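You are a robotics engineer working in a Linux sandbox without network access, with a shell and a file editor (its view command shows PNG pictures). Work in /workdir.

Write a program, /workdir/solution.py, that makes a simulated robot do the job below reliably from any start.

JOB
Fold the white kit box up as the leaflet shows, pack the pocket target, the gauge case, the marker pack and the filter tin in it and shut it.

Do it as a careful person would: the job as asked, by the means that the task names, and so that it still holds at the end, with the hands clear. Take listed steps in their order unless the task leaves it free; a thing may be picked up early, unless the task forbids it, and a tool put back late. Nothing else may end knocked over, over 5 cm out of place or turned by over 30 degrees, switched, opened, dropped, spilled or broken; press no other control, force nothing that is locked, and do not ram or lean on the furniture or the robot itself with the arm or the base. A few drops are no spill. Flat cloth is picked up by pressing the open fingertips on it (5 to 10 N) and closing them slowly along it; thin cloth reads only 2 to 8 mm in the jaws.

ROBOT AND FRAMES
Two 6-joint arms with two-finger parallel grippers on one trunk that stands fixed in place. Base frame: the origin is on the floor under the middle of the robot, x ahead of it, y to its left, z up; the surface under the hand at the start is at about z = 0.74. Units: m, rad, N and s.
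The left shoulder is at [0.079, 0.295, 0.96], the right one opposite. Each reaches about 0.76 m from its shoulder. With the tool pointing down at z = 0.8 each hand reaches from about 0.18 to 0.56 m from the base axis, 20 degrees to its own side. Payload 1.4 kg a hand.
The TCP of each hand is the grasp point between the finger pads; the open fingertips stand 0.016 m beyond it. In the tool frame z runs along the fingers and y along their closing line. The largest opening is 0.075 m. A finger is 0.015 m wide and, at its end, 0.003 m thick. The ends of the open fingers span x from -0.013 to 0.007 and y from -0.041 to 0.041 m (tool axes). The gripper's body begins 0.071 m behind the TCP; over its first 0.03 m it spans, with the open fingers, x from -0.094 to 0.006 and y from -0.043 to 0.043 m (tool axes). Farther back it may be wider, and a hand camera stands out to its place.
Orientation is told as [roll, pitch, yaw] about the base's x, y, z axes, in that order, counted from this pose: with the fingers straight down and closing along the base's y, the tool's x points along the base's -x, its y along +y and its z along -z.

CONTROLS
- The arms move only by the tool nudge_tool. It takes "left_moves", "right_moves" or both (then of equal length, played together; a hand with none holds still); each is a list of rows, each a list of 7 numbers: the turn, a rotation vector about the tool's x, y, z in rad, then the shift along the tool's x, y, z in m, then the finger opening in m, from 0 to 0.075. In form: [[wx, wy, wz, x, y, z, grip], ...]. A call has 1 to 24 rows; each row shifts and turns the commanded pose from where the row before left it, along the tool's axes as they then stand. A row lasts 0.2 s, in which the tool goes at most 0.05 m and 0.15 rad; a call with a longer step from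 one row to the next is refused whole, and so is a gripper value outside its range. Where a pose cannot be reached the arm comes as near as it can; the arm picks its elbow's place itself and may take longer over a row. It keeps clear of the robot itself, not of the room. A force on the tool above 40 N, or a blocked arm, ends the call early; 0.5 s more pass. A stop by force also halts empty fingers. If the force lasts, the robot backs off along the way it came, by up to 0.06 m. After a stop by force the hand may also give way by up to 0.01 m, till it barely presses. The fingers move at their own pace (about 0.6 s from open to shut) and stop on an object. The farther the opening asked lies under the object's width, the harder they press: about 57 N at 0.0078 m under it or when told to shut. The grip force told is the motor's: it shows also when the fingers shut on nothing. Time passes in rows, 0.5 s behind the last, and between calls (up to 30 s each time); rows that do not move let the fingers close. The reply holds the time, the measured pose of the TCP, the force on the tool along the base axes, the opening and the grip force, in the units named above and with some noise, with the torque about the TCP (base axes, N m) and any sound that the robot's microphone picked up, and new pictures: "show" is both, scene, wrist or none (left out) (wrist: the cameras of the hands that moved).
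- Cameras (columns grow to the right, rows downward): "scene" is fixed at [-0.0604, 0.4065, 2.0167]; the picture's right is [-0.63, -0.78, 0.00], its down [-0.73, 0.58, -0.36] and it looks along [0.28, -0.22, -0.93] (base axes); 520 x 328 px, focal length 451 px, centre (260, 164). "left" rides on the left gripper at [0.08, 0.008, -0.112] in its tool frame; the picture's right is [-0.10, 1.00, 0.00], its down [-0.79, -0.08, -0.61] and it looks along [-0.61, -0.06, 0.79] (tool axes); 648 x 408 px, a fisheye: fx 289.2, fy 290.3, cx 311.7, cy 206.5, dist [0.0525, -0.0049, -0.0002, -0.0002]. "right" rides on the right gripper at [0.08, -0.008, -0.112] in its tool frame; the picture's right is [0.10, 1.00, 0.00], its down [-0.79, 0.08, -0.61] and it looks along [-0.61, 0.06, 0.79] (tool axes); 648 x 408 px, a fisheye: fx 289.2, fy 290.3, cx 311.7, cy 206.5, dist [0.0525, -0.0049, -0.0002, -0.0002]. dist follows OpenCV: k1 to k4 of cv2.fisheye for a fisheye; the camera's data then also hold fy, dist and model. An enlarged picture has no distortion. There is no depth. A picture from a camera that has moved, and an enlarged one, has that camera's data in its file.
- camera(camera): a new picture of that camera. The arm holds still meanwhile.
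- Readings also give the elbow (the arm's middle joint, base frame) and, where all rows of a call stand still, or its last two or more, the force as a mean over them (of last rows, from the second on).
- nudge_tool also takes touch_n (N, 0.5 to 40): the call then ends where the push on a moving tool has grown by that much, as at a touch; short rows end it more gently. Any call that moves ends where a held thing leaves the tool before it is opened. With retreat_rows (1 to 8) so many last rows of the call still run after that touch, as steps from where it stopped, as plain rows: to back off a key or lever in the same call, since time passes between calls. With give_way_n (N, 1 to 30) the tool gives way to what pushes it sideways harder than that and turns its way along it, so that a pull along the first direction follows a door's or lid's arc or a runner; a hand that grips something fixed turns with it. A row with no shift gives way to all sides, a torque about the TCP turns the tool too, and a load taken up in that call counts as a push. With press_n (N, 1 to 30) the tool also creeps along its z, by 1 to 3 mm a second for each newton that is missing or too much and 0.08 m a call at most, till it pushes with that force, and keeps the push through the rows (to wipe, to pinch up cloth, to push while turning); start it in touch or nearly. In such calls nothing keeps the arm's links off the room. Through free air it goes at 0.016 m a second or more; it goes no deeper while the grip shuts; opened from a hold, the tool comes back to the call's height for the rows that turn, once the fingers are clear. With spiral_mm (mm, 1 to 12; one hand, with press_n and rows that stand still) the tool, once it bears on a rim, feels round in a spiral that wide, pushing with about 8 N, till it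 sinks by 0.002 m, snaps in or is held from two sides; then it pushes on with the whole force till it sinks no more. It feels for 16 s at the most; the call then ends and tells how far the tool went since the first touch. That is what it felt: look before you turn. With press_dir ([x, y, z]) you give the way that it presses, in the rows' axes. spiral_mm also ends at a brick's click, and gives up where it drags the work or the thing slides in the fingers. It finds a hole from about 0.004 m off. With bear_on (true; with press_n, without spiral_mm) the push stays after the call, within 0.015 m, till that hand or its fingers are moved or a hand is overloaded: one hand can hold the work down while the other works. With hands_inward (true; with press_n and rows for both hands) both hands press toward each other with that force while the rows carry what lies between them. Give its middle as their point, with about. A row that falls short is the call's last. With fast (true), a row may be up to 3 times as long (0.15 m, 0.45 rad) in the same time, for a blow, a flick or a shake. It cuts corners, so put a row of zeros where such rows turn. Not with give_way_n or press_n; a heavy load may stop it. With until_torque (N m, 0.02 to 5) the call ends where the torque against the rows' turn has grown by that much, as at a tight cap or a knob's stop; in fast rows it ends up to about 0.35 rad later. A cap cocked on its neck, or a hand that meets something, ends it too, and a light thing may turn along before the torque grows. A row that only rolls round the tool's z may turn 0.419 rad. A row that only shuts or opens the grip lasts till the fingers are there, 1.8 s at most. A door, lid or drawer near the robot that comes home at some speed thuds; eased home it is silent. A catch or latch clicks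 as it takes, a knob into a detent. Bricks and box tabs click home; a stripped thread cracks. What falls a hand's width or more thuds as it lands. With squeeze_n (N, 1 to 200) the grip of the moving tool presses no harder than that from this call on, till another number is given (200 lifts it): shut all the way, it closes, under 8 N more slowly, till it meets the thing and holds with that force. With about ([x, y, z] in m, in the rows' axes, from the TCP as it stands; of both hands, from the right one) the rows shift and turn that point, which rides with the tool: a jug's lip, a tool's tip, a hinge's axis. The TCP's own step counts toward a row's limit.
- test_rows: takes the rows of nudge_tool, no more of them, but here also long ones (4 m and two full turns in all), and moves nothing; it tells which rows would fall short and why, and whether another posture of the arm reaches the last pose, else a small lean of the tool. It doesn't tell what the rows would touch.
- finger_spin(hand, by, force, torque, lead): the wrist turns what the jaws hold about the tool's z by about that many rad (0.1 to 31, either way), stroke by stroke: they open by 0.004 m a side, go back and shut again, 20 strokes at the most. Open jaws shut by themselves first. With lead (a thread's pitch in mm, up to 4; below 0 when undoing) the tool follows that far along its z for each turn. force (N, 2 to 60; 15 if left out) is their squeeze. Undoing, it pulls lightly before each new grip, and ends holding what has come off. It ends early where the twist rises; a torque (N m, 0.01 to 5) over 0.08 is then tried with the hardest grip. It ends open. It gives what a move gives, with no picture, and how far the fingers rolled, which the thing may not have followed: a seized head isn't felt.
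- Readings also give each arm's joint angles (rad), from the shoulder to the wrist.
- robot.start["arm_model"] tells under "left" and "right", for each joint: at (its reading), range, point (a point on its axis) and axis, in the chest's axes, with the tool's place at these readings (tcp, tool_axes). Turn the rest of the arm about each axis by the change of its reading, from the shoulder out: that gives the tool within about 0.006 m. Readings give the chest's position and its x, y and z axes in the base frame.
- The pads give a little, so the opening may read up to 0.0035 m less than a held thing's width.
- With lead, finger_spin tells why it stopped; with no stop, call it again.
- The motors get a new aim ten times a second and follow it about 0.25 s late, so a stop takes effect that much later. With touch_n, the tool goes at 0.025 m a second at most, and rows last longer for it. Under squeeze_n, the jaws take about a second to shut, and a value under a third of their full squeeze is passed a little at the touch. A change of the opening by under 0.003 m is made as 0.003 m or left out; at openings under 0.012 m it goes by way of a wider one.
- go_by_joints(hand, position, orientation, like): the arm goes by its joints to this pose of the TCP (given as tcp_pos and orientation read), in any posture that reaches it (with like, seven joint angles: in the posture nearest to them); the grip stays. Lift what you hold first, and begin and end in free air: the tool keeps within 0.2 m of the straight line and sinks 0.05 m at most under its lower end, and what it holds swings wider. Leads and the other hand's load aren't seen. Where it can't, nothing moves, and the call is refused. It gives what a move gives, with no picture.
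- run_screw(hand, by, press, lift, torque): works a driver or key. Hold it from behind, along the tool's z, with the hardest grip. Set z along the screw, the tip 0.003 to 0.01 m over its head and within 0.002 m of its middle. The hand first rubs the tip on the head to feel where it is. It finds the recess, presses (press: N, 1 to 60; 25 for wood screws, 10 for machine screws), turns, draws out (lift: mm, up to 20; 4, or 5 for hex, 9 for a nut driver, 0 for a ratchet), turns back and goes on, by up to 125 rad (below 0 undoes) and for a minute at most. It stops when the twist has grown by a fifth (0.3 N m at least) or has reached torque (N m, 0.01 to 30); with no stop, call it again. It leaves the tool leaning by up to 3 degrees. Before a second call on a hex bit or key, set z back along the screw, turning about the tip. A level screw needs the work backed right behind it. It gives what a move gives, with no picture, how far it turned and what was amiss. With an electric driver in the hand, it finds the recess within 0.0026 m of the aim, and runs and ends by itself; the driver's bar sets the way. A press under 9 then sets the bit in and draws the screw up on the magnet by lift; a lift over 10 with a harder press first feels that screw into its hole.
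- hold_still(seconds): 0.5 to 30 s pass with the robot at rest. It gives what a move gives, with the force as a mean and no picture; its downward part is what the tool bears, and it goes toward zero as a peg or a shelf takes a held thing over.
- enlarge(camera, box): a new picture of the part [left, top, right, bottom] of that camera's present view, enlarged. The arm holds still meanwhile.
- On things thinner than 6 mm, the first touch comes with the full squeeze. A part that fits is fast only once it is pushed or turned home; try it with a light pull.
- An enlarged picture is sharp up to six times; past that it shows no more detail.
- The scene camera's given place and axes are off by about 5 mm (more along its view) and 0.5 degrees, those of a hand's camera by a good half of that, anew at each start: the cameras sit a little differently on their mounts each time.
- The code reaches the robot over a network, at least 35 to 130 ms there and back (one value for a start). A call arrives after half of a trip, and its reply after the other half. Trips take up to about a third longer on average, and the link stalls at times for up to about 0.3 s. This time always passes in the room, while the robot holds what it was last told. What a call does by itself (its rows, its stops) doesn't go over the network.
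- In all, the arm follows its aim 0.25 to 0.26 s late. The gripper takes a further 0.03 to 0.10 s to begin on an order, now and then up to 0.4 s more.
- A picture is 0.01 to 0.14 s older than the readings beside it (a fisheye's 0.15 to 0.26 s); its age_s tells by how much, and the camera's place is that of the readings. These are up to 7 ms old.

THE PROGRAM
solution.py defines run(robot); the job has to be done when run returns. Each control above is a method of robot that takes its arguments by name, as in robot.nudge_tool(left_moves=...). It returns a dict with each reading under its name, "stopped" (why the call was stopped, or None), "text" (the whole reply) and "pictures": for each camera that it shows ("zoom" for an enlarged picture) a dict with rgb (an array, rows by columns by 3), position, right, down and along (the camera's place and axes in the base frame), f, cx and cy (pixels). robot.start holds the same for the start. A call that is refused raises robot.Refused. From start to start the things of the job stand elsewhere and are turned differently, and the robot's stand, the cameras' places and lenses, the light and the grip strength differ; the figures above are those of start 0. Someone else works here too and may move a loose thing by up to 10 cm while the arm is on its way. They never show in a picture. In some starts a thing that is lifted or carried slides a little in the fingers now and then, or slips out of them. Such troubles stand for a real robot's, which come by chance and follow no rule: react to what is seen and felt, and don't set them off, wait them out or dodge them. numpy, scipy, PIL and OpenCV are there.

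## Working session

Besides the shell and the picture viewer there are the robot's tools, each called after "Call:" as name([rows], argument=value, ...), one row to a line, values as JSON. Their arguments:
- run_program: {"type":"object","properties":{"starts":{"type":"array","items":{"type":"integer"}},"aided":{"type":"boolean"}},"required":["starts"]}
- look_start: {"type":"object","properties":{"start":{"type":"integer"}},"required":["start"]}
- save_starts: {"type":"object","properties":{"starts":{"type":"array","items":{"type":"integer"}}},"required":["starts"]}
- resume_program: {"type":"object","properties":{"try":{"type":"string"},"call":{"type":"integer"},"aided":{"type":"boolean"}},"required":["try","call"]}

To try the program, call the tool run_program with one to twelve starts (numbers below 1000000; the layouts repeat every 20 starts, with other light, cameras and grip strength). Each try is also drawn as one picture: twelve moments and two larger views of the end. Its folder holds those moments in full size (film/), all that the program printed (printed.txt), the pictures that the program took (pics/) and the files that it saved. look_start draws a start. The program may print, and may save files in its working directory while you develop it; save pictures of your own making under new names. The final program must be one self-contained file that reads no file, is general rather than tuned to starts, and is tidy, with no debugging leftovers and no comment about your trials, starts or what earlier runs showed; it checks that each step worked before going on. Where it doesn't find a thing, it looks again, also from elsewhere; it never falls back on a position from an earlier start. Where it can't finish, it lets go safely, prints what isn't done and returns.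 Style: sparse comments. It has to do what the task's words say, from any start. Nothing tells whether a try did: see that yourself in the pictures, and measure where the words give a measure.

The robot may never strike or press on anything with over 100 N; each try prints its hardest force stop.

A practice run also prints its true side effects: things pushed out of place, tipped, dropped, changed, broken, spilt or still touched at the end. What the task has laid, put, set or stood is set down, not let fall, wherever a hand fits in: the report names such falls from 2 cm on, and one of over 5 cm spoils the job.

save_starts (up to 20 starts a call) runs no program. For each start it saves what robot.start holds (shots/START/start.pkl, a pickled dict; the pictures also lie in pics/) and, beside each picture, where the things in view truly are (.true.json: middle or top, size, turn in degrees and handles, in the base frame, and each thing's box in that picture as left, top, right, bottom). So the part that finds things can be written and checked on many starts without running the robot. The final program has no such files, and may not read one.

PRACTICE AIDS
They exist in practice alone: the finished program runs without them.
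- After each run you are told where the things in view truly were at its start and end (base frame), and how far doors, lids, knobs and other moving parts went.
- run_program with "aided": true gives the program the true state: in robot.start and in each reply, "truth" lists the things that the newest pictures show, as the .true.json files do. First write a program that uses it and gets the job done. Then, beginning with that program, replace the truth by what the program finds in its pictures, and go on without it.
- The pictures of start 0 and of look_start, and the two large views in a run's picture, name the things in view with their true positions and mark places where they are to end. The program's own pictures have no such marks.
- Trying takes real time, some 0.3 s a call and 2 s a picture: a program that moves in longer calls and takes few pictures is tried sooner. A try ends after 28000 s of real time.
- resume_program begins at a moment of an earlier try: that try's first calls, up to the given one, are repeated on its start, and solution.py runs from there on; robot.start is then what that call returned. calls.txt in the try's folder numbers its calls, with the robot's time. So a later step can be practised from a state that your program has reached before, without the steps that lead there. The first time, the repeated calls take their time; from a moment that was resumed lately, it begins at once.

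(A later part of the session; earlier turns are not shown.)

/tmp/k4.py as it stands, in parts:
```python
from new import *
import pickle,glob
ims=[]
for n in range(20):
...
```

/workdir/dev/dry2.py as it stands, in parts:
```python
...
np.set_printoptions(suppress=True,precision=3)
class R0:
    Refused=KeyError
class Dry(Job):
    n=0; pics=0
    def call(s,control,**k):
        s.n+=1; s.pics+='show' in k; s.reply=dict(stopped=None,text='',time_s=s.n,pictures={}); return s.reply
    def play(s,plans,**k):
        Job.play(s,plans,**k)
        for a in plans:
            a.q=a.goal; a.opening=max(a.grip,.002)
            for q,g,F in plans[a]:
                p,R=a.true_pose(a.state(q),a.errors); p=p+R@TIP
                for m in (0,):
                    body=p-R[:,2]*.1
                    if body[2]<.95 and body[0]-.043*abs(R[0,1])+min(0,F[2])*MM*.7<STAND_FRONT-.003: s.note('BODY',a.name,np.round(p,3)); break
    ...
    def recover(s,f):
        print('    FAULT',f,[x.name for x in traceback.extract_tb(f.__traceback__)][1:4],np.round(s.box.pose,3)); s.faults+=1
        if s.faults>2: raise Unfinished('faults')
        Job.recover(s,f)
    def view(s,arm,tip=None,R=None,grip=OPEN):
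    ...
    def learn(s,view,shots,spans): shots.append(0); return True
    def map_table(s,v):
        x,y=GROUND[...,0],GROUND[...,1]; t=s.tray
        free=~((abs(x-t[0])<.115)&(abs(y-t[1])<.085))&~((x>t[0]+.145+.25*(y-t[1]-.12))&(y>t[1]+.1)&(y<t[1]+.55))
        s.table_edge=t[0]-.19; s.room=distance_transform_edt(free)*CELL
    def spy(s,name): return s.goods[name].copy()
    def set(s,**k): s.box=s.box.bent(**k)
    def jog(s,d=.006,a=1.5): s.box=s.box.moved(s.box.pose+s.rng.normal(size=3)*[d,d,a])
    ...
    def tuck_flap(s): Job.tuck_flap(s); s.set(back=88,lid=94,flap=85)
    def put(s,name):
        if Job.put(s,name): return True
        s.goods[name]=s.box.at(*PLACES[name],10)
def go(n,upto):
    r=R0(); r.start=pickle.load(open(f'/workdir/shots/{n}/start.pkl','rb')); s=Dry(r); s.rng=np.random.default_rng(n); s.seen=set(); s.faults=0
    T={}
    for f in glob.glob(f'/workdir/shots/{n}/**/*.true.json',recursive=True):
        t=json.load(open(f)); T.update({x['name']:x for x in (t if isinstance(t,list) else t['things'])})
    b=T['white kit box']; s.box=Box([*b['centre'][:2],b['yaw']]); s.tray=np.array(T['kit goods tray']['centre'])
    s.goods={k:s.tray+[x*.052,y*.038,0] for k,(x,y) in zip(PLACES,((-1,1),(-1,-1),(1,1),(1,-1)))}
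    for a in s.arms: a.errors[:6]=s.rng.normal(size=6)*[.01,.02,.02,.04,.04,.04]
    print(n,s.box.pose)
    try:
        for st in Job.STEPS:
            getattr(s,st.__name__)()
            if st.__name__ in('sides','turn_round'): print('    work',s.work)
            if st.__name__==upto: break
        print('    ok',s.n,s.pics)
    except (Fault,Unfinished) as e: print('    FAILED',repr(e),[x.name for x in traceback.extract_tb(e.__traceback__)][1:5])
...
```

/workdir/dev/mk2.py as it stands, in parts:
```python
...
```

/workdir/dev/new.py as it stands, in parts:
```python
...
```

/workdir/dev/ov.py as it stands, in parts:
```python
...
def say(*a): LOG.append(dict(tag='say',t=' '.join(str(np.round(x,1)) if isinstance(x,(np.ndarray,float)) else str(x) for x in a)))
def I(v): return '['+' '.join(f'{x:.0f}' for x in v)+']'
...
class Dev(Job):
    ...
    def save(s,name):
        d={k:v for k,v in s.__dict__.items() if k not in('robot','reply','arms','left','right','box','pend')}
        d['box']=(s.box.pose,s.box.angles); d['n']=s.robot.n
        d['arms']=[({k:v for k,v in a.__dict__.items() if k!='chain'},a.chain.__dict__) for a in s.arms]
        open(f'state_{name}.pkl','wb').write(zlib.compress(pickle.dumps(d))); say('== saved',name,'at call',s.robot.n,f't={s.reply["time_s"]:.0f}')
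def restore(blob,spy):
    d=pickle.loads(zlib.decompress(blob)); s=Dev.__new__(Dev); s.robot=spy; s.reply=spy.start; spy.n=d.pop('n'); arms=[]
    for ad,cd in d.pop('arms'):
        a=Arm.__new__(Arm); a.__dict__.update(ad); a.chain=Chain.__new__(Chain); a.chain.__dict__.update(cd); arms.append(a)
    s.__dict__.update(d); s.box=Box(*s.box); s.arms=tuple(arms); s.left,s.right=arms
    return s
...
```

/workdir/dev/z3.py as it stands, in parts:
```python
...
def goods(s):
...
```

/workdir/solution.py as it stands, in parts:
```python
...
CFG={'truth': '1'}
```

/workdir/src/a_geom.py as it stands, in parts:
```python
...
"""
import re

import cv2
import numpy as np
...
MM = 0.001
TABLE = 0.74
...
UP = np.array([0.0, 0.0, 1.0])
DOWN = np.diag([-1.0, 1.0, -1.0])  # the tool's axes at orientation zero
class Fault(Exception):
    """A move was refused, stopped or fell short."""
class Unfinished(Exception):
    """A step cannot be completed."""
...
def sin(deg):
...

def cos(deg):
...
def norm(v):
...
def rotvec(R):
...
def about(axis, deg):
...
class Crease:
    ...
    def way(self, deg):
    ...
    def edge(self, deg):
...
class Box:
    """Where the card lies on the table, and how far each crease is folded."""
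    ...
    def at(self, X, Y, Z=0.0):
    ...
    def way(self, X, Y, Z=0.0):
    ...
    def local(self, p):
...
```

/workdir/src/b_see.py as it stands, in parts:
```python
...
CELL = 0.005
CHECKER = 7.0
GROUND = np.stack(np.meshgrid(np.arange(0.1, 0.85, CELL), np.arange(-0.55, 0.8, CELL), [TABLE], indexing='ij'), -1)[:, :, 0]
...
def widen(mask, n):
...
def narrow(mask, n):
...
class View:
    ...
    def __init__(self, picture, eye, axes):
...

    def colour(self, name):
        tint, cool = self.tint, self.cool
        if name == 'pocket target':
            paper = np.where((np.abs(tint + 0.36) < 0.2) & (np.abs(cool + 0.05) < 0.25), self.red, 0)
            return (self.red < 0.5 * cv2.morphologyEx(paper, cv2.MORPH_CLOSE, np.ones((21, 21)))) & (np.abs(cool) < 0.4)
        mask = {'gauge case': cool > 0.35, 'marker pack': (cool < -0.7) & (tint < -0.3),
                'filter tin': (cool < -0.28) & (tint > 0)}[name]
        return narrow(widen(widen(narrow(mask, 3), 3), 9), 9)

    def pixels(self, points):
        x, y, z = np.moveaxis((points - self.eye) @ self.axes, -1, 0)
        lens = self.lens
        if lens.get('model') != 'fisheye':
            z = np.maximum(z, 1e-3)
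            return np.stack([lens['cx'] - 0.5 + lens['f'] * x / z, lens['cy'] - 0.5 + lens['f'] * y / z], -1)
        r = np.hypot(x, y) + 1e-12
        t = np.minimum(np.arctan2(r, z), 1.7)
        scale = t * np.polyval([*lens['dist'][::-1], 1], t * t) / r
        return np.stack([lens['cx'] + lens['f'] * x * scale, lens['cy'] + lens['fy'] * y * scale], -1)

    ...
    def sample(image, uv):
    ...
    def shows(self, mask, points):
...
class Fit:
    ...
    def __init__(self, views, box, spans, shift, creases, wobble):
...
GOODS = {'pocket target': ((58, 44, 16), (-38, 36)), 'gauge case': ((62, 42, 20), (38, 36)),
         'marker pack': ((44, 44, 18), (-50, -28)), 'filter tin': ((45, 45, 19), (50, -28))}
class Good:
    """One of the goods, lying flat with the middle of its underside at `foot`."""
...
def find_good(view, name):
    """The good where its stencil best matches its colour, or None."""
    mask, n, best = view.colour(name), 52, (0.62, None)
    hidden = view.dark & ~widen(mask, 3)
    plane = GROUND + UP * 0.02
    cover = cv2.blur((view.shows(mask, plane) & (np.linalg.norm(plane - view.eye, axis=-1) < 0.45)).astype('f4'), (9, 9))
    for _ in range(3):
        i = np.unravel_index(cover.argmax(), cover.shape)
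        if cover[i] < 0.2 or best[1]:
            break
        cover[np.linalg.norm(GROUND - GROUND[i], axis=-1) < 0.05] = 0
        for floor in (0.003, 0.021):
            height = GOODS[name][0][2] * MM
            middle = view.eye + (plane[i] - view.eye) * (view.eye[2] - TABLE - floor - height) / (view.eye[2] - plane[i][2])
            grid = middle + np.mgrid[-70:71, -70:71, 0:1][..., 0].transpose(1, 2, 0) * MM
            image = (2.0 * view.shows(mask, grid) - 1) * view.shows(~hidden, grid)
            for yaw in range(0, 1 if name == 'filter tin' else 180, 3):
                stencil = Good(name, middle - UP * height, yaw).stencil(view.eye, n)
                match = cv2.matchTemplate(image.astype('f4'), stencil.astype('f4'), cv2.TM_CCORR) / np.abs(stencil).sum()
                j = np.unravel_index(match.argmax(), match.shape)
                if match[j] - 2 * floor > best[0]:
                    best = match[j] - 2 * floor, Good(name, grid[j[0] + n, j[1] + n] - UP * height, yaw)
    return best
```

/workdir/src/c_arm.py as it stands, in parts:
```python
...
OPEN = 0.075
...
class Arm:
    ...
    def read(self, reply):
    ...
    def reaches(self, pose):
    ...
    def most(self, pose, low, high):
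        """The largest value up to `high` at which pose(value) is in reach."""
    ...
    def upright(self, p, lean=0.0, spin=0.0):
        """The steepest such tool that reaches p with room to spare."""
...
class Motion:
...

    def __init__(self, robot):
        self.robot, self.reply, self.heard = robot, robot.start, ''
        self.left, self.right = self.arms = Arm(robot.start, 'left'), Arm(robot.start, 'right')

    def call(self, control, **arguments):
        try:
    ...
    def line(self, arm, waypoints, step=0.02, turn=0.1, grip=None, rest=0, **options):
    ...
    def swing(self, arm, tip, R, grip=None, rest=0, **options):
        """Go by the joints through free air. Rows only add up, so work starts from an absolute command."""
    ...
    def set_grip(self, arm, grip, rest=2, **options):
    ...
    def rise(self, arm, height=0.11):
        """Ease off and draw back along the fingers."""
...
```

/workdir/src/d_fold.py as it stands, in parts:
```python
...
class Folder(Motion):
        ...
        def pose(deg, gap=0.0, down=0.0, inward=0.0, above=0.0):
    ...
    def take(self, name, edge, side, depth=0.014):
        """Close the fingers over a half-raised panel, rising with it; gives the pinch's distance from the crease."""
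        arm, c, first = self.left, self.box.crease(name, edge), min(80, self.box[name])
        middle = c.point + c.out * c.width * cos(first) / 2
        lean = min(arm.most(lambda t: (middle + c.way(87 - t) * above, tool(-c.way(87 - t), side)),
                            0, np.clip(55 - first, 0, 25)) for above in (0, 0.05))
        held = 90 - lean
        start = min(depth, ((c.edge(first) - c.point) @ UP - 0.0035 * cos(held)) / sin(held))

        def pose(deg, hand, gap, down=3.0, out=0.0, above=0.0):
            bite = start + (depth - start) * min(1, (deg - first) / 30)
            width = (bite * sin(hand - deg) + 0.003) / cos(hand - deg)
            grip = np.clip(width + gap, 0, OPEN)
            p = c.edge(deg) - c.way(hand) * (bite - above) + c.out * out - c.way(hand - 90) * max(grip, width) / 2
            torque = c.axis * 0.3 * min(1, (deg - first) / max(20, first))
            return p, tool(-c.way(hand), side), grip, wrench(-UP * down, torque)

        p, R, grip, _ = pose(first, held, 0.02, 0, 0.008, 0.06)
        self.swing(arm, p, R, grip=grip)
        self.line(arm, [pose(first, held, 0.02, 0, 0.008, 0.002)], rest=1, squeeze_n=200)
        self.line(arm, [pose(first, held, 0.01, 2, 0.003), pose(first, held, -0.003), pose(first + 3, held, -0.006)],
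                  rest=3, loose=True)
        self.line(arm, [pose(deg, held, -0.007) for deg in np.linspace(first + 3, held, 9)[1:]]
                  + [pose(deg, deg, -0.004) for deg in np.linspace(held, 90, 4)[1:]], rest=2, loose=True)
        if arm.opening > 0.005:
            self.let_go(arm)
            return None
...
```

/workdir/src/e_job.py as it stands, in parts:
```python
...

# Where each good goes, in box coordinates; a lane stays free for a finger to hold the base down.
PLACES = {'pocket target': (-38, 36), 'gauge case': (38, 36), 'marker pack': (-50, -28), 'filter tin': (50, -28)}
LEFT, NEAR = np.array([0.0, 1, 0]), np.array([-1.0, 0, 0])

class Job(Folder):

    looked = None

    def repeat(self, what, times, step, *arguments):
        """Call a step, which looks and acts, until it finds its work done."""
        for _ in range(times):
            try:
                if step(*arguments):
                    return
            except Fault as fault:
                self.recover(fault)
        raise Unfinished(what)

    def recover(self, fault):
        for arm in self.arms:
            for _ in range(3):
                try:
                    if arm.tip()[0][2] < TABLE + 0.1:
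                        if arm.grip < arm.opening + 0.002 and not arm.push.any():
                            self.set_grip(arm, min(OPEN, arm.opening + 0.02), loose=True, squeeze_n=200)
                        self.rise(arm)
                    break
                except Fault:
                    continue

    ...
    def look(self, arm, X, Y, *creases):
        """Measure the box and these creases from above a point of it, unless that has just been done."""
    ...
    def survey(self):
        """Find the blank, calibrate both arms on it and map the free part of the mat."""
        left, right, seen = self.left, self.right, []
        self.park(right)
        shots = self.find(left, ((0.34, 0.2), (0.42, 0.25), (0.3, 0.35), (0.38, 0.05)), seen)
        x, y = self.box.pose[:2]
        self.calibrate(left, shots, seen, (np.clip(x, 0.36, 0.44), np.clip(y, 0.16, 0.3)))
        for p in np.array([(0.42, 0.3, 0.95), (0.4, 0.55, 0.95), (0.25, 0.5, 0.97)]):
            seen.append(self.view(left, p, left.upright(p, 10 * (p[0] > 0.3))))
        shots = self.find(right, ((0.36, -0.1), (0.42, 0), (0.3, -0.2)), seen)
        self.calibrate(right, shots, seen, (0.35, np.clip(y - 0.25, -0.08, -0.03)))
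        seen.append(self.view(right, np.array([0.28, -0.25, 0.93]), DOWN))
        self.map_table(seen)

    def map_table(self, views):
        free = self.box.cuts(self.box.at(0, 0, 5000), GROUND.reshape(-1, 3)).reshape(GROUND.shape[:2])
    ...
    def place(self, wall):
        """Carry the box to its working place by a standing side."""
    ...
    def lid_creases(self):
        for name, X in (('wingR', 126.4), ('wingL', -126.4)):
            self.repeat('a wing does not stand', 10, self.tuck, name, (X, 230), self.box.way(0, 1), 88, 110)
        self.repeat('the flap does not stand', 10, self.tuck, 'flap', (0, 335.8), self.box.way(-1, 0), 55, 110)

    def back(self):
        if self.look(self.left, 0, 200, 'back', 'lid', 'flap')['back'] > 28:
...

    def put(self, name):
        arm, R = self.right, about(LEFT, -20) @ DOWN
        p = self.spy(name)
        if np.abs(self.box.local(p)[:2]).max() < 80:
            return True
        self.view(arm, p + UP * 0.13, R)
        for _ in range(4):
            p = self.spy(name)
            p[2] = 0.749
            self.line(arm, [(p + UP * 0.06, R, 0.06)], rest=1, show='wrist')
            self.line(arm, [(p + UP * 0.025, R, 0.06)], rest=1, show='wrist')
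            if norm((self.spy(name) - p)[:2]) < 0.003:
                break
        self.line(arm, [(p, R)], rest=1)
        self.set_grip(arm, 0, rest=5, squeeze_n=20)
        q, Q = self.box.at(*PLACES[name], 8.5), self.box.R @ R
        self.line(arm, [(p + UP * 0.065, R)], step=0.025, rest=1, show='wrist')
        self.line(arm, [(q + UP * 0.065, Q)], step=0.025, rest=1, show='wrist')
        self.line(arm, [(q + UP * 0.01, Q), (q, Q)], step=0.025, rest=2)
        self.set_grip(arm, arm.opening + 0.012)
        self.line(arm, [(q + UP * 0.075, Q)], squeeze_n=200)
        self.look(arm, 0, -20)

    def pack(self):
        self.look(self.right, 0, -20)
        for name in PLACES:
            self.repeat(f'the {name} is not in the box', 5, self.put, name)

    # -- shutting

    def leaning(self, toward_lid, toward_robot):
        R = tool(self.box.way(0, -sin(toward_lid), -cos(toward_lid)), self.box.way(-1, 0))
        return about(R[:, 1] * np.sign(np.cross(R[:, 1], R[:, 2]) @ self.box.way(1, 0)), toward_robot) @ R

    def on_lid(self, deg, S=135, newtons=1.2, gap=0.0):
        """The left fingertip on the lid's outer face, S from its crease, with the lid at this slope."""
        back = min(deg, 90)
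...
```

View /workdir/pics/a.png

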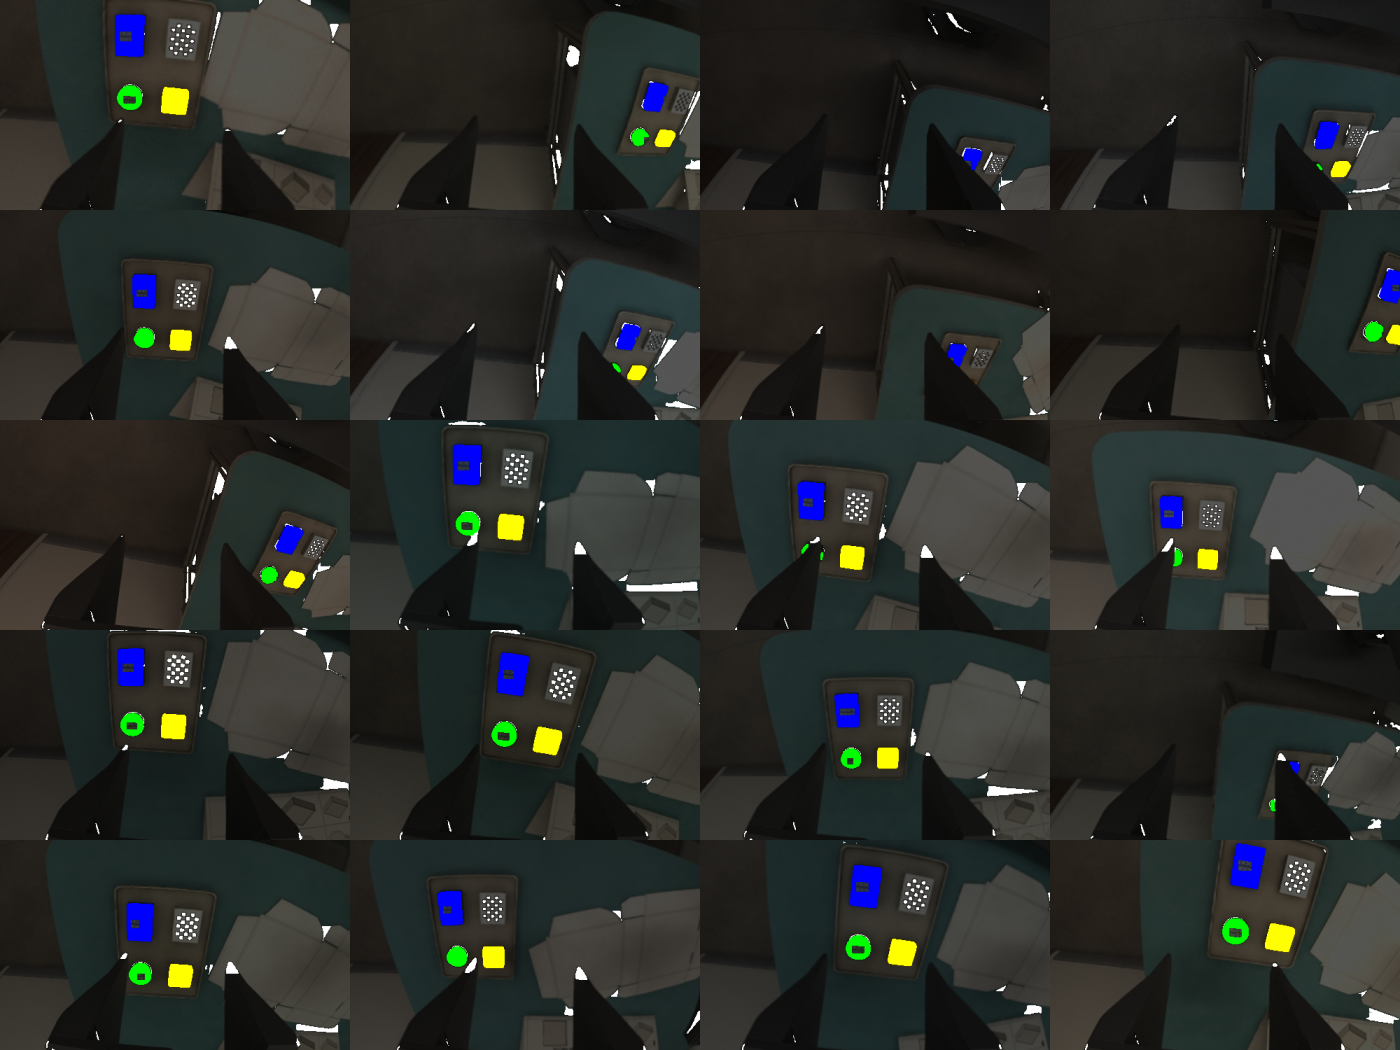

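```bash
cd /workdir/src; python3 - <<'E'
s=open('b_see.py').read()
a=s.index("    def colour(self"); b=s.index("    def pixels(self")
s=s[:a]+'''    def colour(self, name):
        """From -1 to 1, how much each pixel looks like a good's colour, or like the target's black."""
        tint, cool = self.tint, self.cool
        if name == 'pocket target':
            neutral = (np.abs(tint + 0.36) < 0.25) & (np.abs(cool + 0.05) < 0.3)
            mean = cv2.GaussianBlur(self.red, (0, 0), 8)
            return np.clip(5 * (1 - self.red / mean), -1, 1) * widen(narrow(neutral, 3), 5) * (mean > 0.2 * self.white)
        mask = {'gauge case': cool > 0.35, 'marker pack': (cool < -0.7) & (tint < -0.3),
                'filter tin': (cool < -0.28) & (tint > 0)}[name]
        filled = np.zeros(mask.shape, 'f4')
        for contour in cv2.findContours(narrow(mask, 2).astype('u1'), cv2.RETR_EXTERNAL, cv2.CHAIN_APPROX_SIMPLE)[0]:
            cv2.fillConvexPoly(filled, cv2.convexHull(contour), 1)
        return 2 * np.maximum(filled, mask & widen(filled, 5)) - 1

'''+s[b:]
s=s.replace('''    mask, n, best = view.colour(name), 52, (0.62, None)
    hidden = view.dark & ~widen(mask, 3)
    plane = GROUND + UP * 0.02
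    cover = cv2.blur((view.shows(mask, plane) & (np.linalg.norm(plane - view.eye, axis=-1) < 0.45)).astype('f4'), (9, 9))
''','''    colour, n, best, plane = view.colour(name), 52, (0.5, None), GROUND + UP * 0.02
    if name == 'pocket target':
        mask = widen(colour > 0.8, 5) & widen(colour < -0.8, 5) & ~view.dark
        hidden = view.dark
    else:
        mask = colour > 0
        hidden = view.dark & ~widen(mask, 5)
    cover = cv2.blur((view.shows(mask, plane) & (np.linalg.norm(plane - view.eye, axis=-1) < 0.45)).astype('f4'), (9, 9))
''').replace("image = (2.0 * view.shows(mask, grid) - 1) * view.shows(~hidden, grid)","image = view.sample(colour, view.pixels(grid)) * view.shows(~hidden, grid)").replace("CHECKER = 7.0","CHECKER = 6.8")
open('b_see.py','w').write(s)

s=open('e_job.py').read()
s=s.replace('''# Where each good goes, in box coordinates; a lane stays free for a finger to hold the base down.
PLACES = {'pocket target': (-38, 36), 'gauge case': (38, 36), 'marker pack': (-50, -28), 'filter tin': (50, -28)}
''','')
a=s.index("    def put(self"); b=s.index("    # -- shutting")
s=s[:a]+'''    def spy(self, view, name):
        """Note the goods that a view shows; gives the named one if it is among them."""
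        seen = {other: good for other in GOODS if (good := find_good(view, other)[1])}
        self.goods.update(seen)
        return seen.get(name)

    def seek(self, name):
        """Look for a good where it was last seen, then all over the right hand's part of the table."""
        arm, known = self.right, [self.goods[name].foot[:2]] if name in self.goods else []
        for xy in known + [(0.42, -0.22), self.box.pose[:2], (0.32, -0.1), (0.52, -0.15), (0.32, -0.36), (0.5, -0.36)]:
            p = np.r_[xy, TABLE + 0.15]
            if good := self.spy(self.view(arm, p, arm.upright(p, 10)), name):
                return good
        raise Unfinished(f'the {name} is not to be seen')

    def packed(self, good):
        X, Y, Z = self.box.local(good.outline).T
        return np.abs(X).max() < 80 and np.abs(Y).max() < 86 and Z[0] < 10

    def gap(self, points, name=None):
        """How far these points are from the box's walls and from the goods but the named one."""
        X, Y, _ = self.box.local(points).T
        walls = np.abs(np.maximum(np.abs(X) - 91.5, np.maximum(-81 - Y, Y - 86.5))).min() * MM - 0.003
        return min([walls] + [good.gap(points) for good in self.goods.values() if good.name != name])

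    def finger_room(self, good, turn):
        """The good's width across this turn from its own yaw, and the free space beside it there."""
        R, width = good.R @ about(UP, turn), good.size[0 if turn % 180 == 90 else 1]
        points = [good.foot + R @ [x, y * (width / 2 + 0.004), 0] for x in (-0.012, 0, 0.012) for y in (-1, 1)]
        return width, self.gap(np.array(points), good.name) + 0.004

    def free_place(self, name, turn):
        """The good laid in the box, as near to its own place as the others allow."""
        def laid(shift):
            return Good(name, self.box.at(*GOODS[name][1] + shift, 3), self.box.pose[2] - turn)

        def cost(shift):
            good = laid(shift)
            tight = max(0, 0.006 - self.gap(good.outline, name)) + max(0, 0.012 - self.finger_room(good, turn)[1]) / 2
            return norm(shift) * MM + 30 * tight + (not self.packed(good))

        shifts = np.mgrid[-96:97:8, -64:65:8].reshape(2, -1).T
        return laid(np.zeros(2) if cost(np.zeros(2)) == 0 else min(shifts, key=cost))

    def plan_pick(self, good):
        """Fingertip poses at the good and at its place, the good's width and the opening to come with."""
        def merit(turn):
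            width, room = self.finger_room(good, turn)
            return min(room, 0.012) - width / 4 + 0.002 * cos(good.yaw + turn - self.box.pose[2])

        for turn in sorted(range(0, 360, 30 if good.name == 'filter tin' else 90), key=merit, reverse=True):
            (width, room), place = self.finger_room(good, turn), self.free_place(good.name, turn)
            for lean in (20, 25, 30, 35, 10) if self.box.local(place.foot)[0] > -20 else (20, 25, 28, 10):
                poses = [(g.foot + UP * 0.0055, g.R @ about(UP, turn) @ about(LEFT, -lean) @ DOWN) for g in (good, place)]
                if all(self.right.reaches((p + UP * up, R)) for p, R in poses for up in (0, 0.08)):
                    return *poses, width, min(OPEN, width + 2 * np.clip(room - 0.006, 0.003, 0.008))
        raise Unfinished(f'the {good.name} is out of reach')

    def reach_for(self, good):
        """Come down over a good by steps; gives the plan if the good is still there at the last look."""
        arm, plan = self.right, self.plan_pick(good)
        for height in (0.065, 0.028):
            (p, R), _, _, grip = plan
            if height > 0.05:
                self.swing(arm, p + UP * 0.08, R, grip=grip)
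            self.line(arm, [(p + UP * height, R, grip)], rest=1, show='wrist', squeeze_n=200)
            before, good = good, self.spy(self.view(arm), good.name)
            if not good or norm(good.foot - before.foot) > 0.012:
                return None
            plan = self.plan_pick(good)
        return plan if norm(rotvec(plan[0][1] @ R.T)) < 0.3 else None

    def put(self, name):
        arm, good = self.right, self.seek(name)
        if self.packed(good):
            return True
        if not (plan := self.reach_for(good)):
            return self.rise(arm)
        (p, R), (q, Q), width, grip = plan
        self.line(arm, [(p + UP * 0.022, R, grip), (p, R)], step=0.008, rest=1)
        self.set_grip(arm, 0, rest=5, squeeze_n=25)
        if abs(arm.opening - width + 0.001) > 0.005:
            raise Fault(f'the {name} is not in the fingers')
        self.taken_from = p, R
        self.line(arm, [(at * [1, 1, 0] + UP * (TABLE + 0.068), axes) for at, axes in plan[:2]], step=0.025, rest=1)
        self.line(arm, [(q + UP * 0.012, Q), (q, Q)], step=0.015, rest=2)
        self.taken_from, self.goods[name] = None, Good(name, q - UP * 0.0055, 0)
        self.set_grip(arm, arm.opening + 0.012, loose=True)
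        self.line(arm, [(q + UP * 0.075, Q)], squeeze_n=200)

    def pack(self):
        self.look(self.right, 0, -20, 'back', 'lid')
        for name in GOODS:
            self.repeat(f'the {name} is not in the box', 8, self.put, name)

'''+s[b:]
s=s.replace('''    looked = None

''','''    def __init__(self, robot):
        super().__init__(robot)
        self.looked, self.taken_from, self.goods = None, None, {}

''').replace('''    def recover(self, fault):
        for arm in self.arms:
''','''    def recover(self, fault):
        """Set down what is carried, let go and lift the hands."""
        if self.taken_from and self.right.opening > 0.03:
            with suppress(Fault):
                p, R = self.taken_from
                self.line(self.right, [(p + UP * 0.06, R), (p, R)], rest=1)
        self.taken_from = None
        for arm in self.arms:
''').replace('''        self.map_table(seen)
''','''        self.map_table(seen)
        self.spy(seen[-1], None)
''').replace('''self.box.way(-1, 0), 55, 110)
''','''self.box.way(-1, 0), 55, 110)
        self.repeat('the box does not stay in place', 4, self.place, 'sideR')
''')
open('e_job.py','w').write(s)
s=open('a_geom.py').read().replace("import re\n","import re\nfrom contextlib import suppress\n"); open('a_geom.py','w').write(s)

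s=open('../dev/ov.py').read()
a=s.index("    def spy(s,name)"); b=s.index("    def map_table")
s=s[:a]+'''    def spy(s,view,name):
        if CFG.get('truth'):
            for k,g in s.T['goods'].items(): s.goods[k]=Good(k,np.r_[g[:2]+s.T['boff'][:2],g[2]-GOODS[k][0][2]/2e3],g[3]+90)
            return s.goods.get(name)
        g=Job.spy(s,view,name); msg=''
        if g and name in s.T['goods']:
            t=s.T['goods'][name]; msg=f'ERR {I((g.foot+UP*g.size[2]/2-t[:3]-np.r_[s.T["boff"][:2],0])*1e3)} {(g.yaw-t[3]+45)%90-45:.0f}'
        if name: say('spy',s.robot.n,name[:6],(I(g.foot*1e3),g.yaw) if g else None,msg)
        return g
'''+s[b:]
s=s.replace("d['box']=(s.box.pose,s.box.angles);","d['goods']={k:(g.foot,g.yaw) for k,g in s.goods.items()}; d['box']=(s.box.pose,s.box.angles);")
s=s.replace("s.box=Box(*s.box);","s.box=Box(*s.box); s.taken_from=None; s.looked=None; s.goods={k:Good(k,*g) for k,g in d.get('goods',{}).items()};")
open('../dev/ov.py','w').write(s)
s=open('../dev/dry2.py').read()
s=s.replace("    def spy(s,name): return s.goods[name].copy()\n","    def spy(s,v,name): return s.goods.get(name)\n")
a=s.index("    def put(s"); b=s.index("def go(")
s=s[:a]+s[b:]
s=s.replace("s.tray=np.array(T['kit goods tray']['centre'])","s.tray=np.r_[TRAY[n],.744]").replace("s.goods={k:s.tray+[x*.052,y*.038,0] for k,(x,y) in zip(PLACES,","s.goods={k:Good(k,s.tray+[x*.052,y*.038,0],0) for k,(x,y) in zip(GOODS,")
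s=s.replace("class R0:","TRAY=[(.345,-.122),(.395,-.122),(.495,-.172),(.445,-.224),(.445,-.222),(.445,-.172),(.495,-.222),(.395,-.122),(.395,-.172),(.395,-.222),(.445,-.322),(.445,-.272),(.345,-.272),(.395,-.272),(.395,-.272),(.445,-.272),(.395,-.272),(.395,-.322),(.345,-.222),(.345,-.322)]\nclass R0:")
open('../dev/dry2.py','w').write(s)
E
cd ../dev; ./py /tmp/k4.py | cut -c1-130 | sed -n '1p;5p;10,20p'; (./py dry2.py shut 0 1 2 3 4 5 6 7 8 9 > /tmp/d1.txt 2>&1 & ./py dry2.py shut 10 11 12 13 14 15 16 17 18 19 > /tmp/d2.txt 2>&1; wait); cat /tmp/d1.txt /tmp/d2.txt | grep -v work | cut -c1-170
```

```text
0 [  0.345   0.301 175.   ]
    FAULT the pocket target is not in the fingers ['put'] [0.381 0.091 0.43 ]
    FAULT the pocket target is not in the fingers ['put'] [0.381 0.091 0.43 ]
    FAULT the pocket target is not in the fingers ['put'] [0.381 0.091 0.43 ]
    FAILED Unfinished('faults') ['pack', 'repeat', 'recover']
1 [  0.402   0.318 177.   ]
    BODY left [0.258 0.285 0.805] tuck.take.swing
    FAULT the pocket target is not in the fingers ['put'] [0.387 0.073 0.321]
    FAULT the pocket target is not in the fingers ['put'] [0.387 0.073 0.321]
    FAULT the pocket target is not in the fingers ['put'] [0.387 0.073 0.321]
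    FAILED Unfinished('faults') ['pack', 'repeat', 'recover']
2 [   0.518    0.29  -166.   ]
    FAULT the pocket target is not in the fingers ['put'] [   0.405    0.073 -357.625]
    FAULT the pocket target is not in the fingers ['put'] [   0.405    0.073 -357.625]
    FAULT the pocket target is not in the fingers ['put'] [   0.405    0.073 -357.625]
    FAILED Unfinished('faults') ['pack', 'repeat', 'recover']
3 [   0.465    0.198 -179.   ]
    BODY left [0.249 0.327 0.806] side.take.swing
    FAULT the pocket target is not in the fingers ['put'] [   0.384    0.068 -359.771]
    FAULT the pocket target is not in the fingers ['put'] [   0.384    0.068 -359.771]
    FAULT the pocket target is not in the fingers ['put'] [   0.384    0.068 -359.771]
    FAILED Unfinished('faults') ['pack', 'repeat', 'recover']
4 [  0.483   0.223 173.   ]
    FAULT the pocket target is not in the fingers ['put'] [ 0.395  0.059 -1.902]
    FAULT the pocket target is not in the fingers ['put'] [ 0.395  0.059 -1.902]
    FAULT the pocket target is not in the fingers ['put'] [ 0.395  0.059 -1.902]
    FAILED Unfinished('faults') ['pack', 'repeat', 'recover']
5 [  0.513   0.272 165.   ]
    FAULT the pocket target is not in the fingers ['put'] [0.384 0.067 1.449]
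    FAULT the pocket target is not in the fingers ['put'] [0.384 0.067 1.449]
    FAULT the pocket target is not in the fingers ['put'] [0.384 0.067 1.449]
    FAILED Unfinished('faults') ['pack', 'repeat', 'recover']
6 [  0.522   0.227 141.   ]
    BODY left [0.254 0.281 0.805] tuck.take.swing
    FAULT the pocket target is not in the fingers ['put'] [ 0.4    0.065 -0.392]
    FAULT the pocket target is not in the fingers ['put'] [ 0.4    0.065 -0.392]
    FAULT the pocket target is not in the fingers ['put'] [ 0.4    0.065 -0.392]
    FAILED Unfinished('faults') ['pack', 'repeat', 'recover']
7 [  0.4     0.323 157.   ]
    FAULT the pocket target is not in the fingers ['put'] [ 0.384  0.072 -0.067]
    FAULT the pocket target is not in the fingers ['put'] [ 0.384  0.072 -0.067]
    FAULT the pocket target is not in the fingers ['put'] [ 0.384  0.072 -0.067]
    FAILED Unfinished('faults') ['pack', 'repeat', 'recover']
8 [   0.4     0.28 -165.  ]
    FAULT the pocket target is not in the fingers ['put'] [   0.391    0.07  -359.357]
    FAULT the pocket target is not in the fingers ['put'] [   0.391    0.07  -359.357]
    FAULT the pocket target is not in the fingers ['put'] [   0.391    0.07  -359.357]
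    FAILED Unfinished('faults') ['pack', 'repeat', 'recover']
9 [   0.413    0.218 -171.   ]
    FAULT the pocket target is not in the fingers ['put'] [   0.377    0.057 -358.86 ]
    FAULT the pocket target is not in the fingers ['put'] [   0.377    0.057 -358.86 ]
    FAULT the pocket target is not in the fingers ['put'] [   0.377    0.057 -358.86 ]
    FAILED Unfinished('faults') ['pack', 'repeat', 'recover']
10 [  0.439   0.117 170.   ]
    FAULT the pocket target is not in the fingers ['put'] [ 0.387  0.063 -1.277]
    FAULT the pocket target is not in the fingers ['put'] [ 0.387  0.063 -1.277]
    FAULT the pocket target is not in the fingers ['put'] [ 0.387  0.063 -1.277]
    FAILED Unfinished('faults') ['pack', 'repeat', 'recover']
11 [  0.432   0.195 169.   ]
    FAULT the pocket target is not in the fingers ['put'] [0.394 0.059 2.043]
    FAULT the pocket target is not in the fingers ['put'] [0.394 0.059 2.043]
    FAULT the pocket target is not in the fingers ['put'] [0.394 0.059 2.043]
    FAILED Unfinished('faults') ['pack', 'repeat', 'recover']
12 [  0.35    0.171 173.   ]
    FAULT the pocket target is not in the fingers ['put'] [ 0.398  0.074 -4.158]
    FAULT the pocket target is not in the fingers ['put'] [ 0.398  0.074 -4.158]
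    FAULT the pocket target is not in the fingers ['put'] [ 0.398  0.074 -4.158]
    FAILED Unfinished('faults') ['pack', 'repeat', 'recover']
13 [  0.402   0.173 176.   ]
    FAULT the pocket target is not in the fingers ['put'] [ 0.392  0.078 -1.218]
    FAULT the pocket target is not in the fingers ['put'] [ 0.392  0.078 -1.218]
    FAULT the pocket target is not in the fingers ['put'] [ 0.392  0.078 -1.218]
    FAILED Unfinished('faults') ['pack', 'repeat', 'recover']
14 [  0.406   0.166 173.   ]
    FAULT the pocket target is not in the fingers ['put'] [0.398 0.074 3.442]
    FAULT the pocket target is not in the fingers ['put'] [0.398 0.074 3.442]
    FAULT the pocket target is not in the fingers ['put'] [0.398 0.074 3.442]
    FAILED Unfinished('faults') ['pack', 'repeat', 'recover']
15 [  0.436   0.157 168.   ]
    FAULT the pocket target is not in the fingers ['put'] [0.388 0.073 1.052]
    FAULT the pocket target is not in the fingers ['put'] [0.388 0.073 1.052]
    FAULT the pocket target is not in the fingers ['put'] [0.388 0.073 1.052]
    FAILED Unfinished('faults') ['pack', 'repeat', 'recover']
16 [  0.455   0.169 169.   ]
    FAULT the pocket target is not in the fingers ['put'] [ 0.382  0.072 -0.211]
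    FAULT the pocket target is not in the fingers ['put'] [ 0.382  0.072 -0.211]
    FAULT the pocket target is not in the fingers ['put'] [ 0.382  0.072 -0.211]
    FAILED Unfinished('faults') ['pack', 'repeat', 'recover']
17 [   0.394    0.13  -162.   ]
    FAULT the pocket target is not in the fingers ['put'] [   0.385    0.071 -358.962]
    FAULT the pocket target is not in the fingers ['put'] [   0.385    0.071 -358.962]
    FAULT the pocket target is not in the fingers ['put'] [   0.385    0.071 -358.962]
    FAILED Unfinished('faults') ['pack', 'repeat', 'recover']
18 [  0.349   0.226 177.   ]
    BODY left [0.26  0.305 0.804] tuck.take.swing
    FAULT the pocket target is not in the fingers ['put'] [ 0.394  0.072 -0.773]
    FAULT the pocket target is not in the fingers ['put'] [ 0.394  0.072 -0.773]
    FAULT the pocket target is not in the fingers ['put'] [ 0.394  0.072 -0.773]
    FAILED Unfinished('faults') ['pack', 'repeat', 'recover']
19 [  0.409   0.13  169.   ]
    BODY left [0.249 0.338 0.806] side.take.swing
    FAULT the pocket target is not in the fingers ['put'] [0.385 0.071 1.193]
    FAULT the pocket target is not in the fingers ['put'] [0.385 0.071 1.193]
    FAULT the pocket target is not in the fingers ['put'] [0.385 0.071 1.193]
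    FAILED Unfinished('faults') ['pack', 'repeat', 'recover']Traceback (most recent call last):
  File "/tmp/k4.py", line 7, in <module>
    for k,c in zip(GOODS,((255,255,255),(0,0,255),(255,255,0),(0,255,0))): im[v.colour(k)]=c
                                                                           ~~^^^^^^^^^^^^^
IndexError: arrays used as indices must be of integer (or boolean) type
```

```bash
cd /workdir/src; python3 - <<'E'
s=open('d_fold.py').read()
a=s.index("        middle = c.point + c.out * c.width * cos(first) / 2"); b=s.index("        def pose(deg, hand, gap, down=3.0")
s=s[:a].rstrip('\n')+'\n\n'+s[b:]
s=s.replace('''            bite = start + (depth - start) * min(1, (deg - first) / 30)
''','''            start = min(depth, ((c.edge(first) - c.point) @ UP - 0.0035 * cos(hand)) / sin(hand))
            bite = start + (depth - start) * min(1, (deg - first) / 30)
''').replace('''        p, R, grip, _ = pose(first, held, 0.02, 0, 0.008, 0.06)
''','''        held = 90 - min(arm.most(lambda lean: pose(first, 88 - lean, 0.02, 5, 0.008, above), 0, np.clip(55 - first, 0, 25))
                        for above in (0, 0.05))
        p, R, grip, _ = pose(first, held, 0.02, 0, 0.008, 0.05)
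''')
open('d_fold.py','w').write(s)
s=open('../dev/dry2.py').read()
s=s.replace("    def set(s,","    def plan_pick(s,g): r=Job.plan_pick(s,g); s.w=r[2]; return r\n    def set(s,").replace("a.opening=max(a.grip,.002)","a.opening=max(a.grip,.002 if a is s.left else s.w)").replace("n=0; pics=0","n=0; pics=0; w=0")
s=s.replace("if s.faults>2","if s.faults>1").replace("    print(n,s.box.pose)\n","    print(n,end=' ')\n").replace("print('    work',s.work)","pass").replace("print('    ok',s.n,s.pics)","print('ok',s.n,s.pics,end='; ')")
open('../dev/dry2.py','w').write(s)
E
cd ../dev; cat > dryall.sh <<'E'
cd /workdir/dev; (./py dry2.py ${1:-shut} 0 1 2 3 4 5 6 7 8 9 > /tmp/d1.txt 2>&1 & ./py dry2.py ${1:-shut} 10 11 12 13 14 15 16 17 18 19 > /tmp/d2.txt 2>&1; wait); cat /tmp/d1.txt /tmp/d2.txt | uniq | cut -c1-200 | head -30
E
bash dryall.sh; sed -i 's/im\[v.colour(k)\]=c/im[v.colour(k)>.8]=c/' /tmp/k4.py; ./py /tmp/k4.py | cut -c1-130 | sed -n '1p;5p;10,20p'
```

```text
0 ok 471 141; 1 ok 457 138; 2 ok 472 141; 3 ok 472 141; 4 ok 460 138; 5 ok 472 141; 6 ok 472 141; 7 ok 472 141; 8 ok 472 141; 9 ok 460 138; 10 ok 472 141; 11 ok 460 138; 12 ok 460 138; 13 ok 460 138; 
0 - 0.88 [ 286 -160  743] 0 0.85 [390 -84 743] 0 0.72 [ 387 -159  743] 0 1.1
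4 - 0.84 [ 387 -260  743] 0 0.85 [ 489 -182  743] 0 0.70 [ 488 -258  743] 0 0.9
9 0.51 [ 346 -183  743] 177 0.80 [ 336 -258  743] 0 0.81 [ 441 -185  743] 87 0.68 [ 435 -258  743] 0 0.5
10 0.51 [ 403 -286  743] 177 0.81 [ 394 -363  743] 174 0.90 [ 503 -291  743] 0 - 0.5
11 0.50 [ 413 -245  743] 0 0.81 [ 406 -322  743] 0 0.86 [ 514 -247  743] 0 - 0.5
12 0.50 [ 304 -223  743] 3 0.83 [ 299 -299  743] 0 0.88 [ 403 -221  743] 3 0.75 [ 402 -297  743] 0 0.5
13 0.51 [ 354 -220  743] 177 0.84 [ 340 -295  743] 177 0.86 [ 450 -227  743] 87 0.73 [ 442 -302  743] 0 0.5
14 - 0.81 [ 350 -300  743] 3 0.85 [ 448 -214  743] 9 0.71 [ 455 -289  743] 0 1.1
15 - - - - 0.0
16 0.50 [ 347 -233  743] 0 0.84 [ 341 -308  743] 0 0.85 [ 442 -232  743] 3 0.66 [ 444 -305  743] 0 0.7
17 - 0.79 [ 344 -370  743] 9 0.81 [ 441 -290  743] 90 0.65 [ 443 -365  743] 0 0.9
18 0.50 [ 303 -180  743] 177 0.87 [ 292 -255  743] 0 0.86 [ 401 -183  743] 0 0.74 [ 397 -260  743] 0 0.6
19 0.53 [ 297 -290  743] 177 0.82 [ 302 -365  743] 177 0.84 [ 410 -292  743] 0 0.77 [ 406 -369  743] 0 0.7
```

```bash
cd /workdir/dev; cat /tmp/d2.txt | tail -c 120; python3 mk2.py truth=1
```

```text
12 ok 460 138; 13 ok 460 138; 14 ok 460 138; 15 ok 472 141; 16 ok 472 141; 17 ok 472 141; 18 ok 472 141; 19 ok 472 141; 
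```

Call:
run_program(starts=[0,6], aided=true)

```text
start 0: the program ran to its end; ended at 539 s after 246 calls; force stops 0; side effects: none; picture: runs/098_start0/film.png
truly, at the start (base frame, m): white kit box middle [0.345, 0.301, 0.741], turned 175.0 degrees; pocket target middle [0.293, -0.084, 0.752], turned -90.0 degrees; white kit box inside top [0.345, 0.299, 0.743], turned 175.0 degrees; gauge case middle [0.293, -0.16, 0.754], turned -90.0 degrees; marker pack middle [0.397, -0.084, 0.753], turned -90.0 degrees; filter tin middle [0.397, -0.16, 0.753], turned -90.0 degrees; kit goods tray middle [0.345, -0.122, 0.746], turned -90.0 degrees; white kit box lid flap middle [0.317, -0.016, 0.741], turned to 0.0 degrees (shut 90.0, open 0.0); white kit box back wall middle [0.335, 0.19, 0.741], turned to -0.0 degrees (shut 90.0, open 0.0); white kit box right back ear middle [0.22, 0.201, 0.741], turned to 0.0 degrees (shut 90.0, open 0.0); white kit box left back ear middle [0.45, 0.181, 0.741], turned to 0.0 degrees (shut 90.0, open 0.0); white kit box lid middle [0.326, 0.085, 0.741], turned to 0.0 degrees (shut 90.0, open 0.0); white kit box right side middle [0.229, 0.311, 0.741], turned to 0.0 degrees (shut 90.0, open 0.0); white kit box left side middle [0.46, 0.291, 0.741], turned to 0.0 degrees (shut 90.0, open 0.0); white kit box right lid wing middle [0.221, 0.091, 0.741], turned to 0.0 degrees (shut 90.0, open 0.0); white kit box left lid wing middle [0.431, 0.073, 0.741], turned to 0.0 degrees (shut 90.0, open 0.0)
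truly, at the end (base frame, m): white kit box middle [0.363, 0.387, 0.741], turned -179.0 degrees; pocket target middle [0.293, -0.084, 0.752], turned -90.0 degrees; white kit box inside top [0.363, 0.386, 0.743], turned -179.0 degrees; gauge case middle [0.293, -0.16, 0.754], turned -90.0 degrees; marker pack middle [0.417, -0.107, 0.753], turned -87.0 degrees; filter tin middle [0.397, -0.16, 0.753], turned -90.0 degrees; white kit box right side middle [0.247, 0.386, 0.742], turned to 0.6 degrees (shut 90.0, open 0.0); white kit box right front ear middle [0.246, 0.499, 0.742], turned to 0.1 degrees (shut 90.0, open 0.0); white kit box right back ear middle [0.249, 0.276, 0.742], turned to 0.2 degrees (shut 90.0, open 0.0); white kit box front wall middle [0.362, 0.498, 0.742], turned to 0.0 degrees (shut 90.0, open 0.0); white kit box back wall middle [0.364, 0.277, 0.742], turned to 0.0 degrees (shut 90.0, open 0.0); white kit box wall top middle [0.361, 0.526, 0.742], turned to 0.0 degrees (shut 90.0, open 0.0); white kit box inner wall middle [0.361, 0.553, 0.742], turned to 0.0 degrees (shut 90.0, open 0.0); white kit box left side middle [0.454, 0.389, 0.766], turned to 90.3 degrees (shut 90.0, open 0.0); kit goods tray middle [0.345, -0.122, 0.746], turned -90.0 degrees; white kit box right lid wing middle [0.26, 0.167, 0.742], turned to 0.3 degrees (shut 90.0, open 0.0)
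truly, parts that move: white kit box lid flap turns from 90 (shut) to 0 (open) degrees: 0 at the start, 0 to 0 on the way, 0 at the end; white kit box back wall turns from 90 (shut) to 0 (open) degrees: -0 at the start, -0.2 to 0.3 on the way, 0 at the end; white kit box right back ear turns from 90 (shut) to 0 (open) degrees: 0 at the start, 0 to 0.2 on the way, 0.2 at the end; white kit box left back ear turns from 90 (shut) to 0 (open) degrees: 0 at the start, -78.6 to 0.1 on the way, -39.9 at the end; white kit box lid turns from 90 (shut) to 0 (open) degrees: 0 at the start, -0.1 to 0 on the way, 0 at the end; white kit box right side turns from 90 (shut) to 0 (open) degrees: 0 at the start, 0 to 0.7 on the way, 0.6 at the end; white kit box left side turns from 90 (shut) to 0 (open) degrees: 0 at the start, 0 to 163 on the way, 90.3 at the end; white kit box right lid wing turns from 90 (shut) to 0 (open) degrees: 0 at the start, 0 to 0.3 on the way, 0.3 at the end
Not done: a side does not stand

start 6: the program ran to its end; ended at 1062 s after 523 calls; force stops 9, the hardest at 44 N; side effects: none; picture: runs/098_start6/film.png
truly, at the start (base frame, m): white kit box middle [0.522, 0.227, 0.741], turned 141.0 degrees; pocket target middle [0.443, -0.184, 0.752], turned -90.0 degrees; white kit box inside top [0.521, 0.225, 0.743], turned 141.0 degrees; gauge case middle [0.443, -0.26, 0.754], turned -90.0 degrees; marker pack middle [0.547, -0.184, 0.753], turned -90.0 degrees; filter tin middle [0.547, -0.26, 0.753], turned -90.0 degrees; white kit box right lid wing middle [0.301, 0.123, 0.741], turned to 0.0 degrees (shut 90.0, open 0.0); white kit box right back ear middle [0.363, 0.214, 0.741], turned to 0.0 degrees (shut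 90.0, open 0.0); white kit box lid middle [0.385, 0.059, 0.741], turned to -0.0 degrees (shut 90.0, open 0.0); white kit box back wall middle [0.452, 0.141, 0.741], turned to -0.0 degrees (shut 90.0, open 0.0); white kit box lid flap middle [0.321, -0.019, 0.741], turned to 0.0 degrees (shut 90.0, open 0.0); white kit box right side middle [0.432, 0.3, 0.741], turned to 0.0 degrees (shut 90.0, open 0.0); white kit box left lid wing middle [0.465, -0.01, 0.741], turned to 0.0 degrees (shut 90.0, open 0.0); white kit box left back ear middle [0.542, 0.068, 0.741], turned to 0.0 degrees (shut 90.0, open 0.0); white kit box left side middle [0.612, 0.154, 0.741], turned to 0.0 degrees (shut 90.0, open 0.0); white kit box right front ear middle [0.503, 0.387, 0.741], turned to -0.0 degrees (shut 90.0, open 0.0)
truly, at the end (base frame, m): white kit box middle [0.386, 0.324, 0.741], turned -178.0 degrees; pocket target middle [0.443, -0.184, 0.752], turned -90.0 degrees; white kit box inside top [0.386, 0.323, 0.743], turned -178.0 degrees; gauge case middle [0.443, -0.26, 0.754], turned -90.0 degrees; marker pack middle [0.547, -0.184, 0.753], turned -90.0 degrees; filter tin middle [0.547, -0.26, 0.753], turned -90.0 degrees; white kit box inner wall middle [0.382, 0.417, 0.791], turned to 78.6 degrees (shut 90.0, open 0.0); white kit box right front ear middle [0.321, 0.404, 0.765], turned to 92.8 degrees (shut 90.0, open 0.0); white kit box wall top middle [0.382, 0.44, 0.783], turned to 38.7 degrees (shut 90.0, open 0.0); white kit box front wall middle [0.382, 0.426, 0.761], turned to 52.1 degrees (shut 90.0, open 0.0); white kit box right side middle [0.295, 0.321, 0.766], turned to 91.8 degrees (shut 90.0, open 0.0); white kit box lid flap middle [0.396, 0.007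, 0.742], turned to -0.0 degrees (shut 90.0, open 0.0); white kit box left front ear middle [0.444, 0.409, 0.765], turned to 91.9 degrees (shut 90.0, open 0.0); white kit box right back ear middle [0.325, 0.238, 0.765], turned to 87.4 degrees (shut 90.0, open 0.0); white kit box left side middle [0.476, 0.327, 0.766], turned to 91.9 degrees (shut 90.0, open 0.0); white kit box right lid wing middle [0.287, 0.101, 0.742], turned to 0.1 degrees (shut 90.0, open 0.0)
truly, parts that move: white kit box right lid wing turns from 90 (shut) to 0 (open) degrees: 0 at the start, 0 to 0.1 on the way, 0.1 at the end; white kit box right back ear turns from 90 (shut) to 0 (open) degrees: 0 at the start, -52.5 to 154.5 on the way, 87.4 at the end; white kit box lid turns from 90 (shut) to 0 (open) degrees: -0 at the start, -1.8 to 4 on the way, -0.1 at the end; white kit box back wall turns from 90 (shut) to 0 (open) degrees: -0 at the start, -1 to 0.2 on the way, -0 at the end; white kit box lid flap turns from 90 (shut) to 0 (open) degrees: 0 at the start, -0.1 to 3 on the way, -0 at the end; white kit box right side turns from 90 (shut) to 0 (open) degrees: 0 at the start, 0 to 156 on the way, 91.8 at the end; white kit box left lid wing turns from 90 (shut) to 0 (open) degrees: 0 at the start, 0 to 0.3 on the way, 0.1 at the end; white kit box left back ear turns from 90 (shut) to 0 (open) degrees: 0 at the start, -76.5 to 155.7 on the way, 88.6 at the end
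Not done: the tabs of the front wall are not in
```

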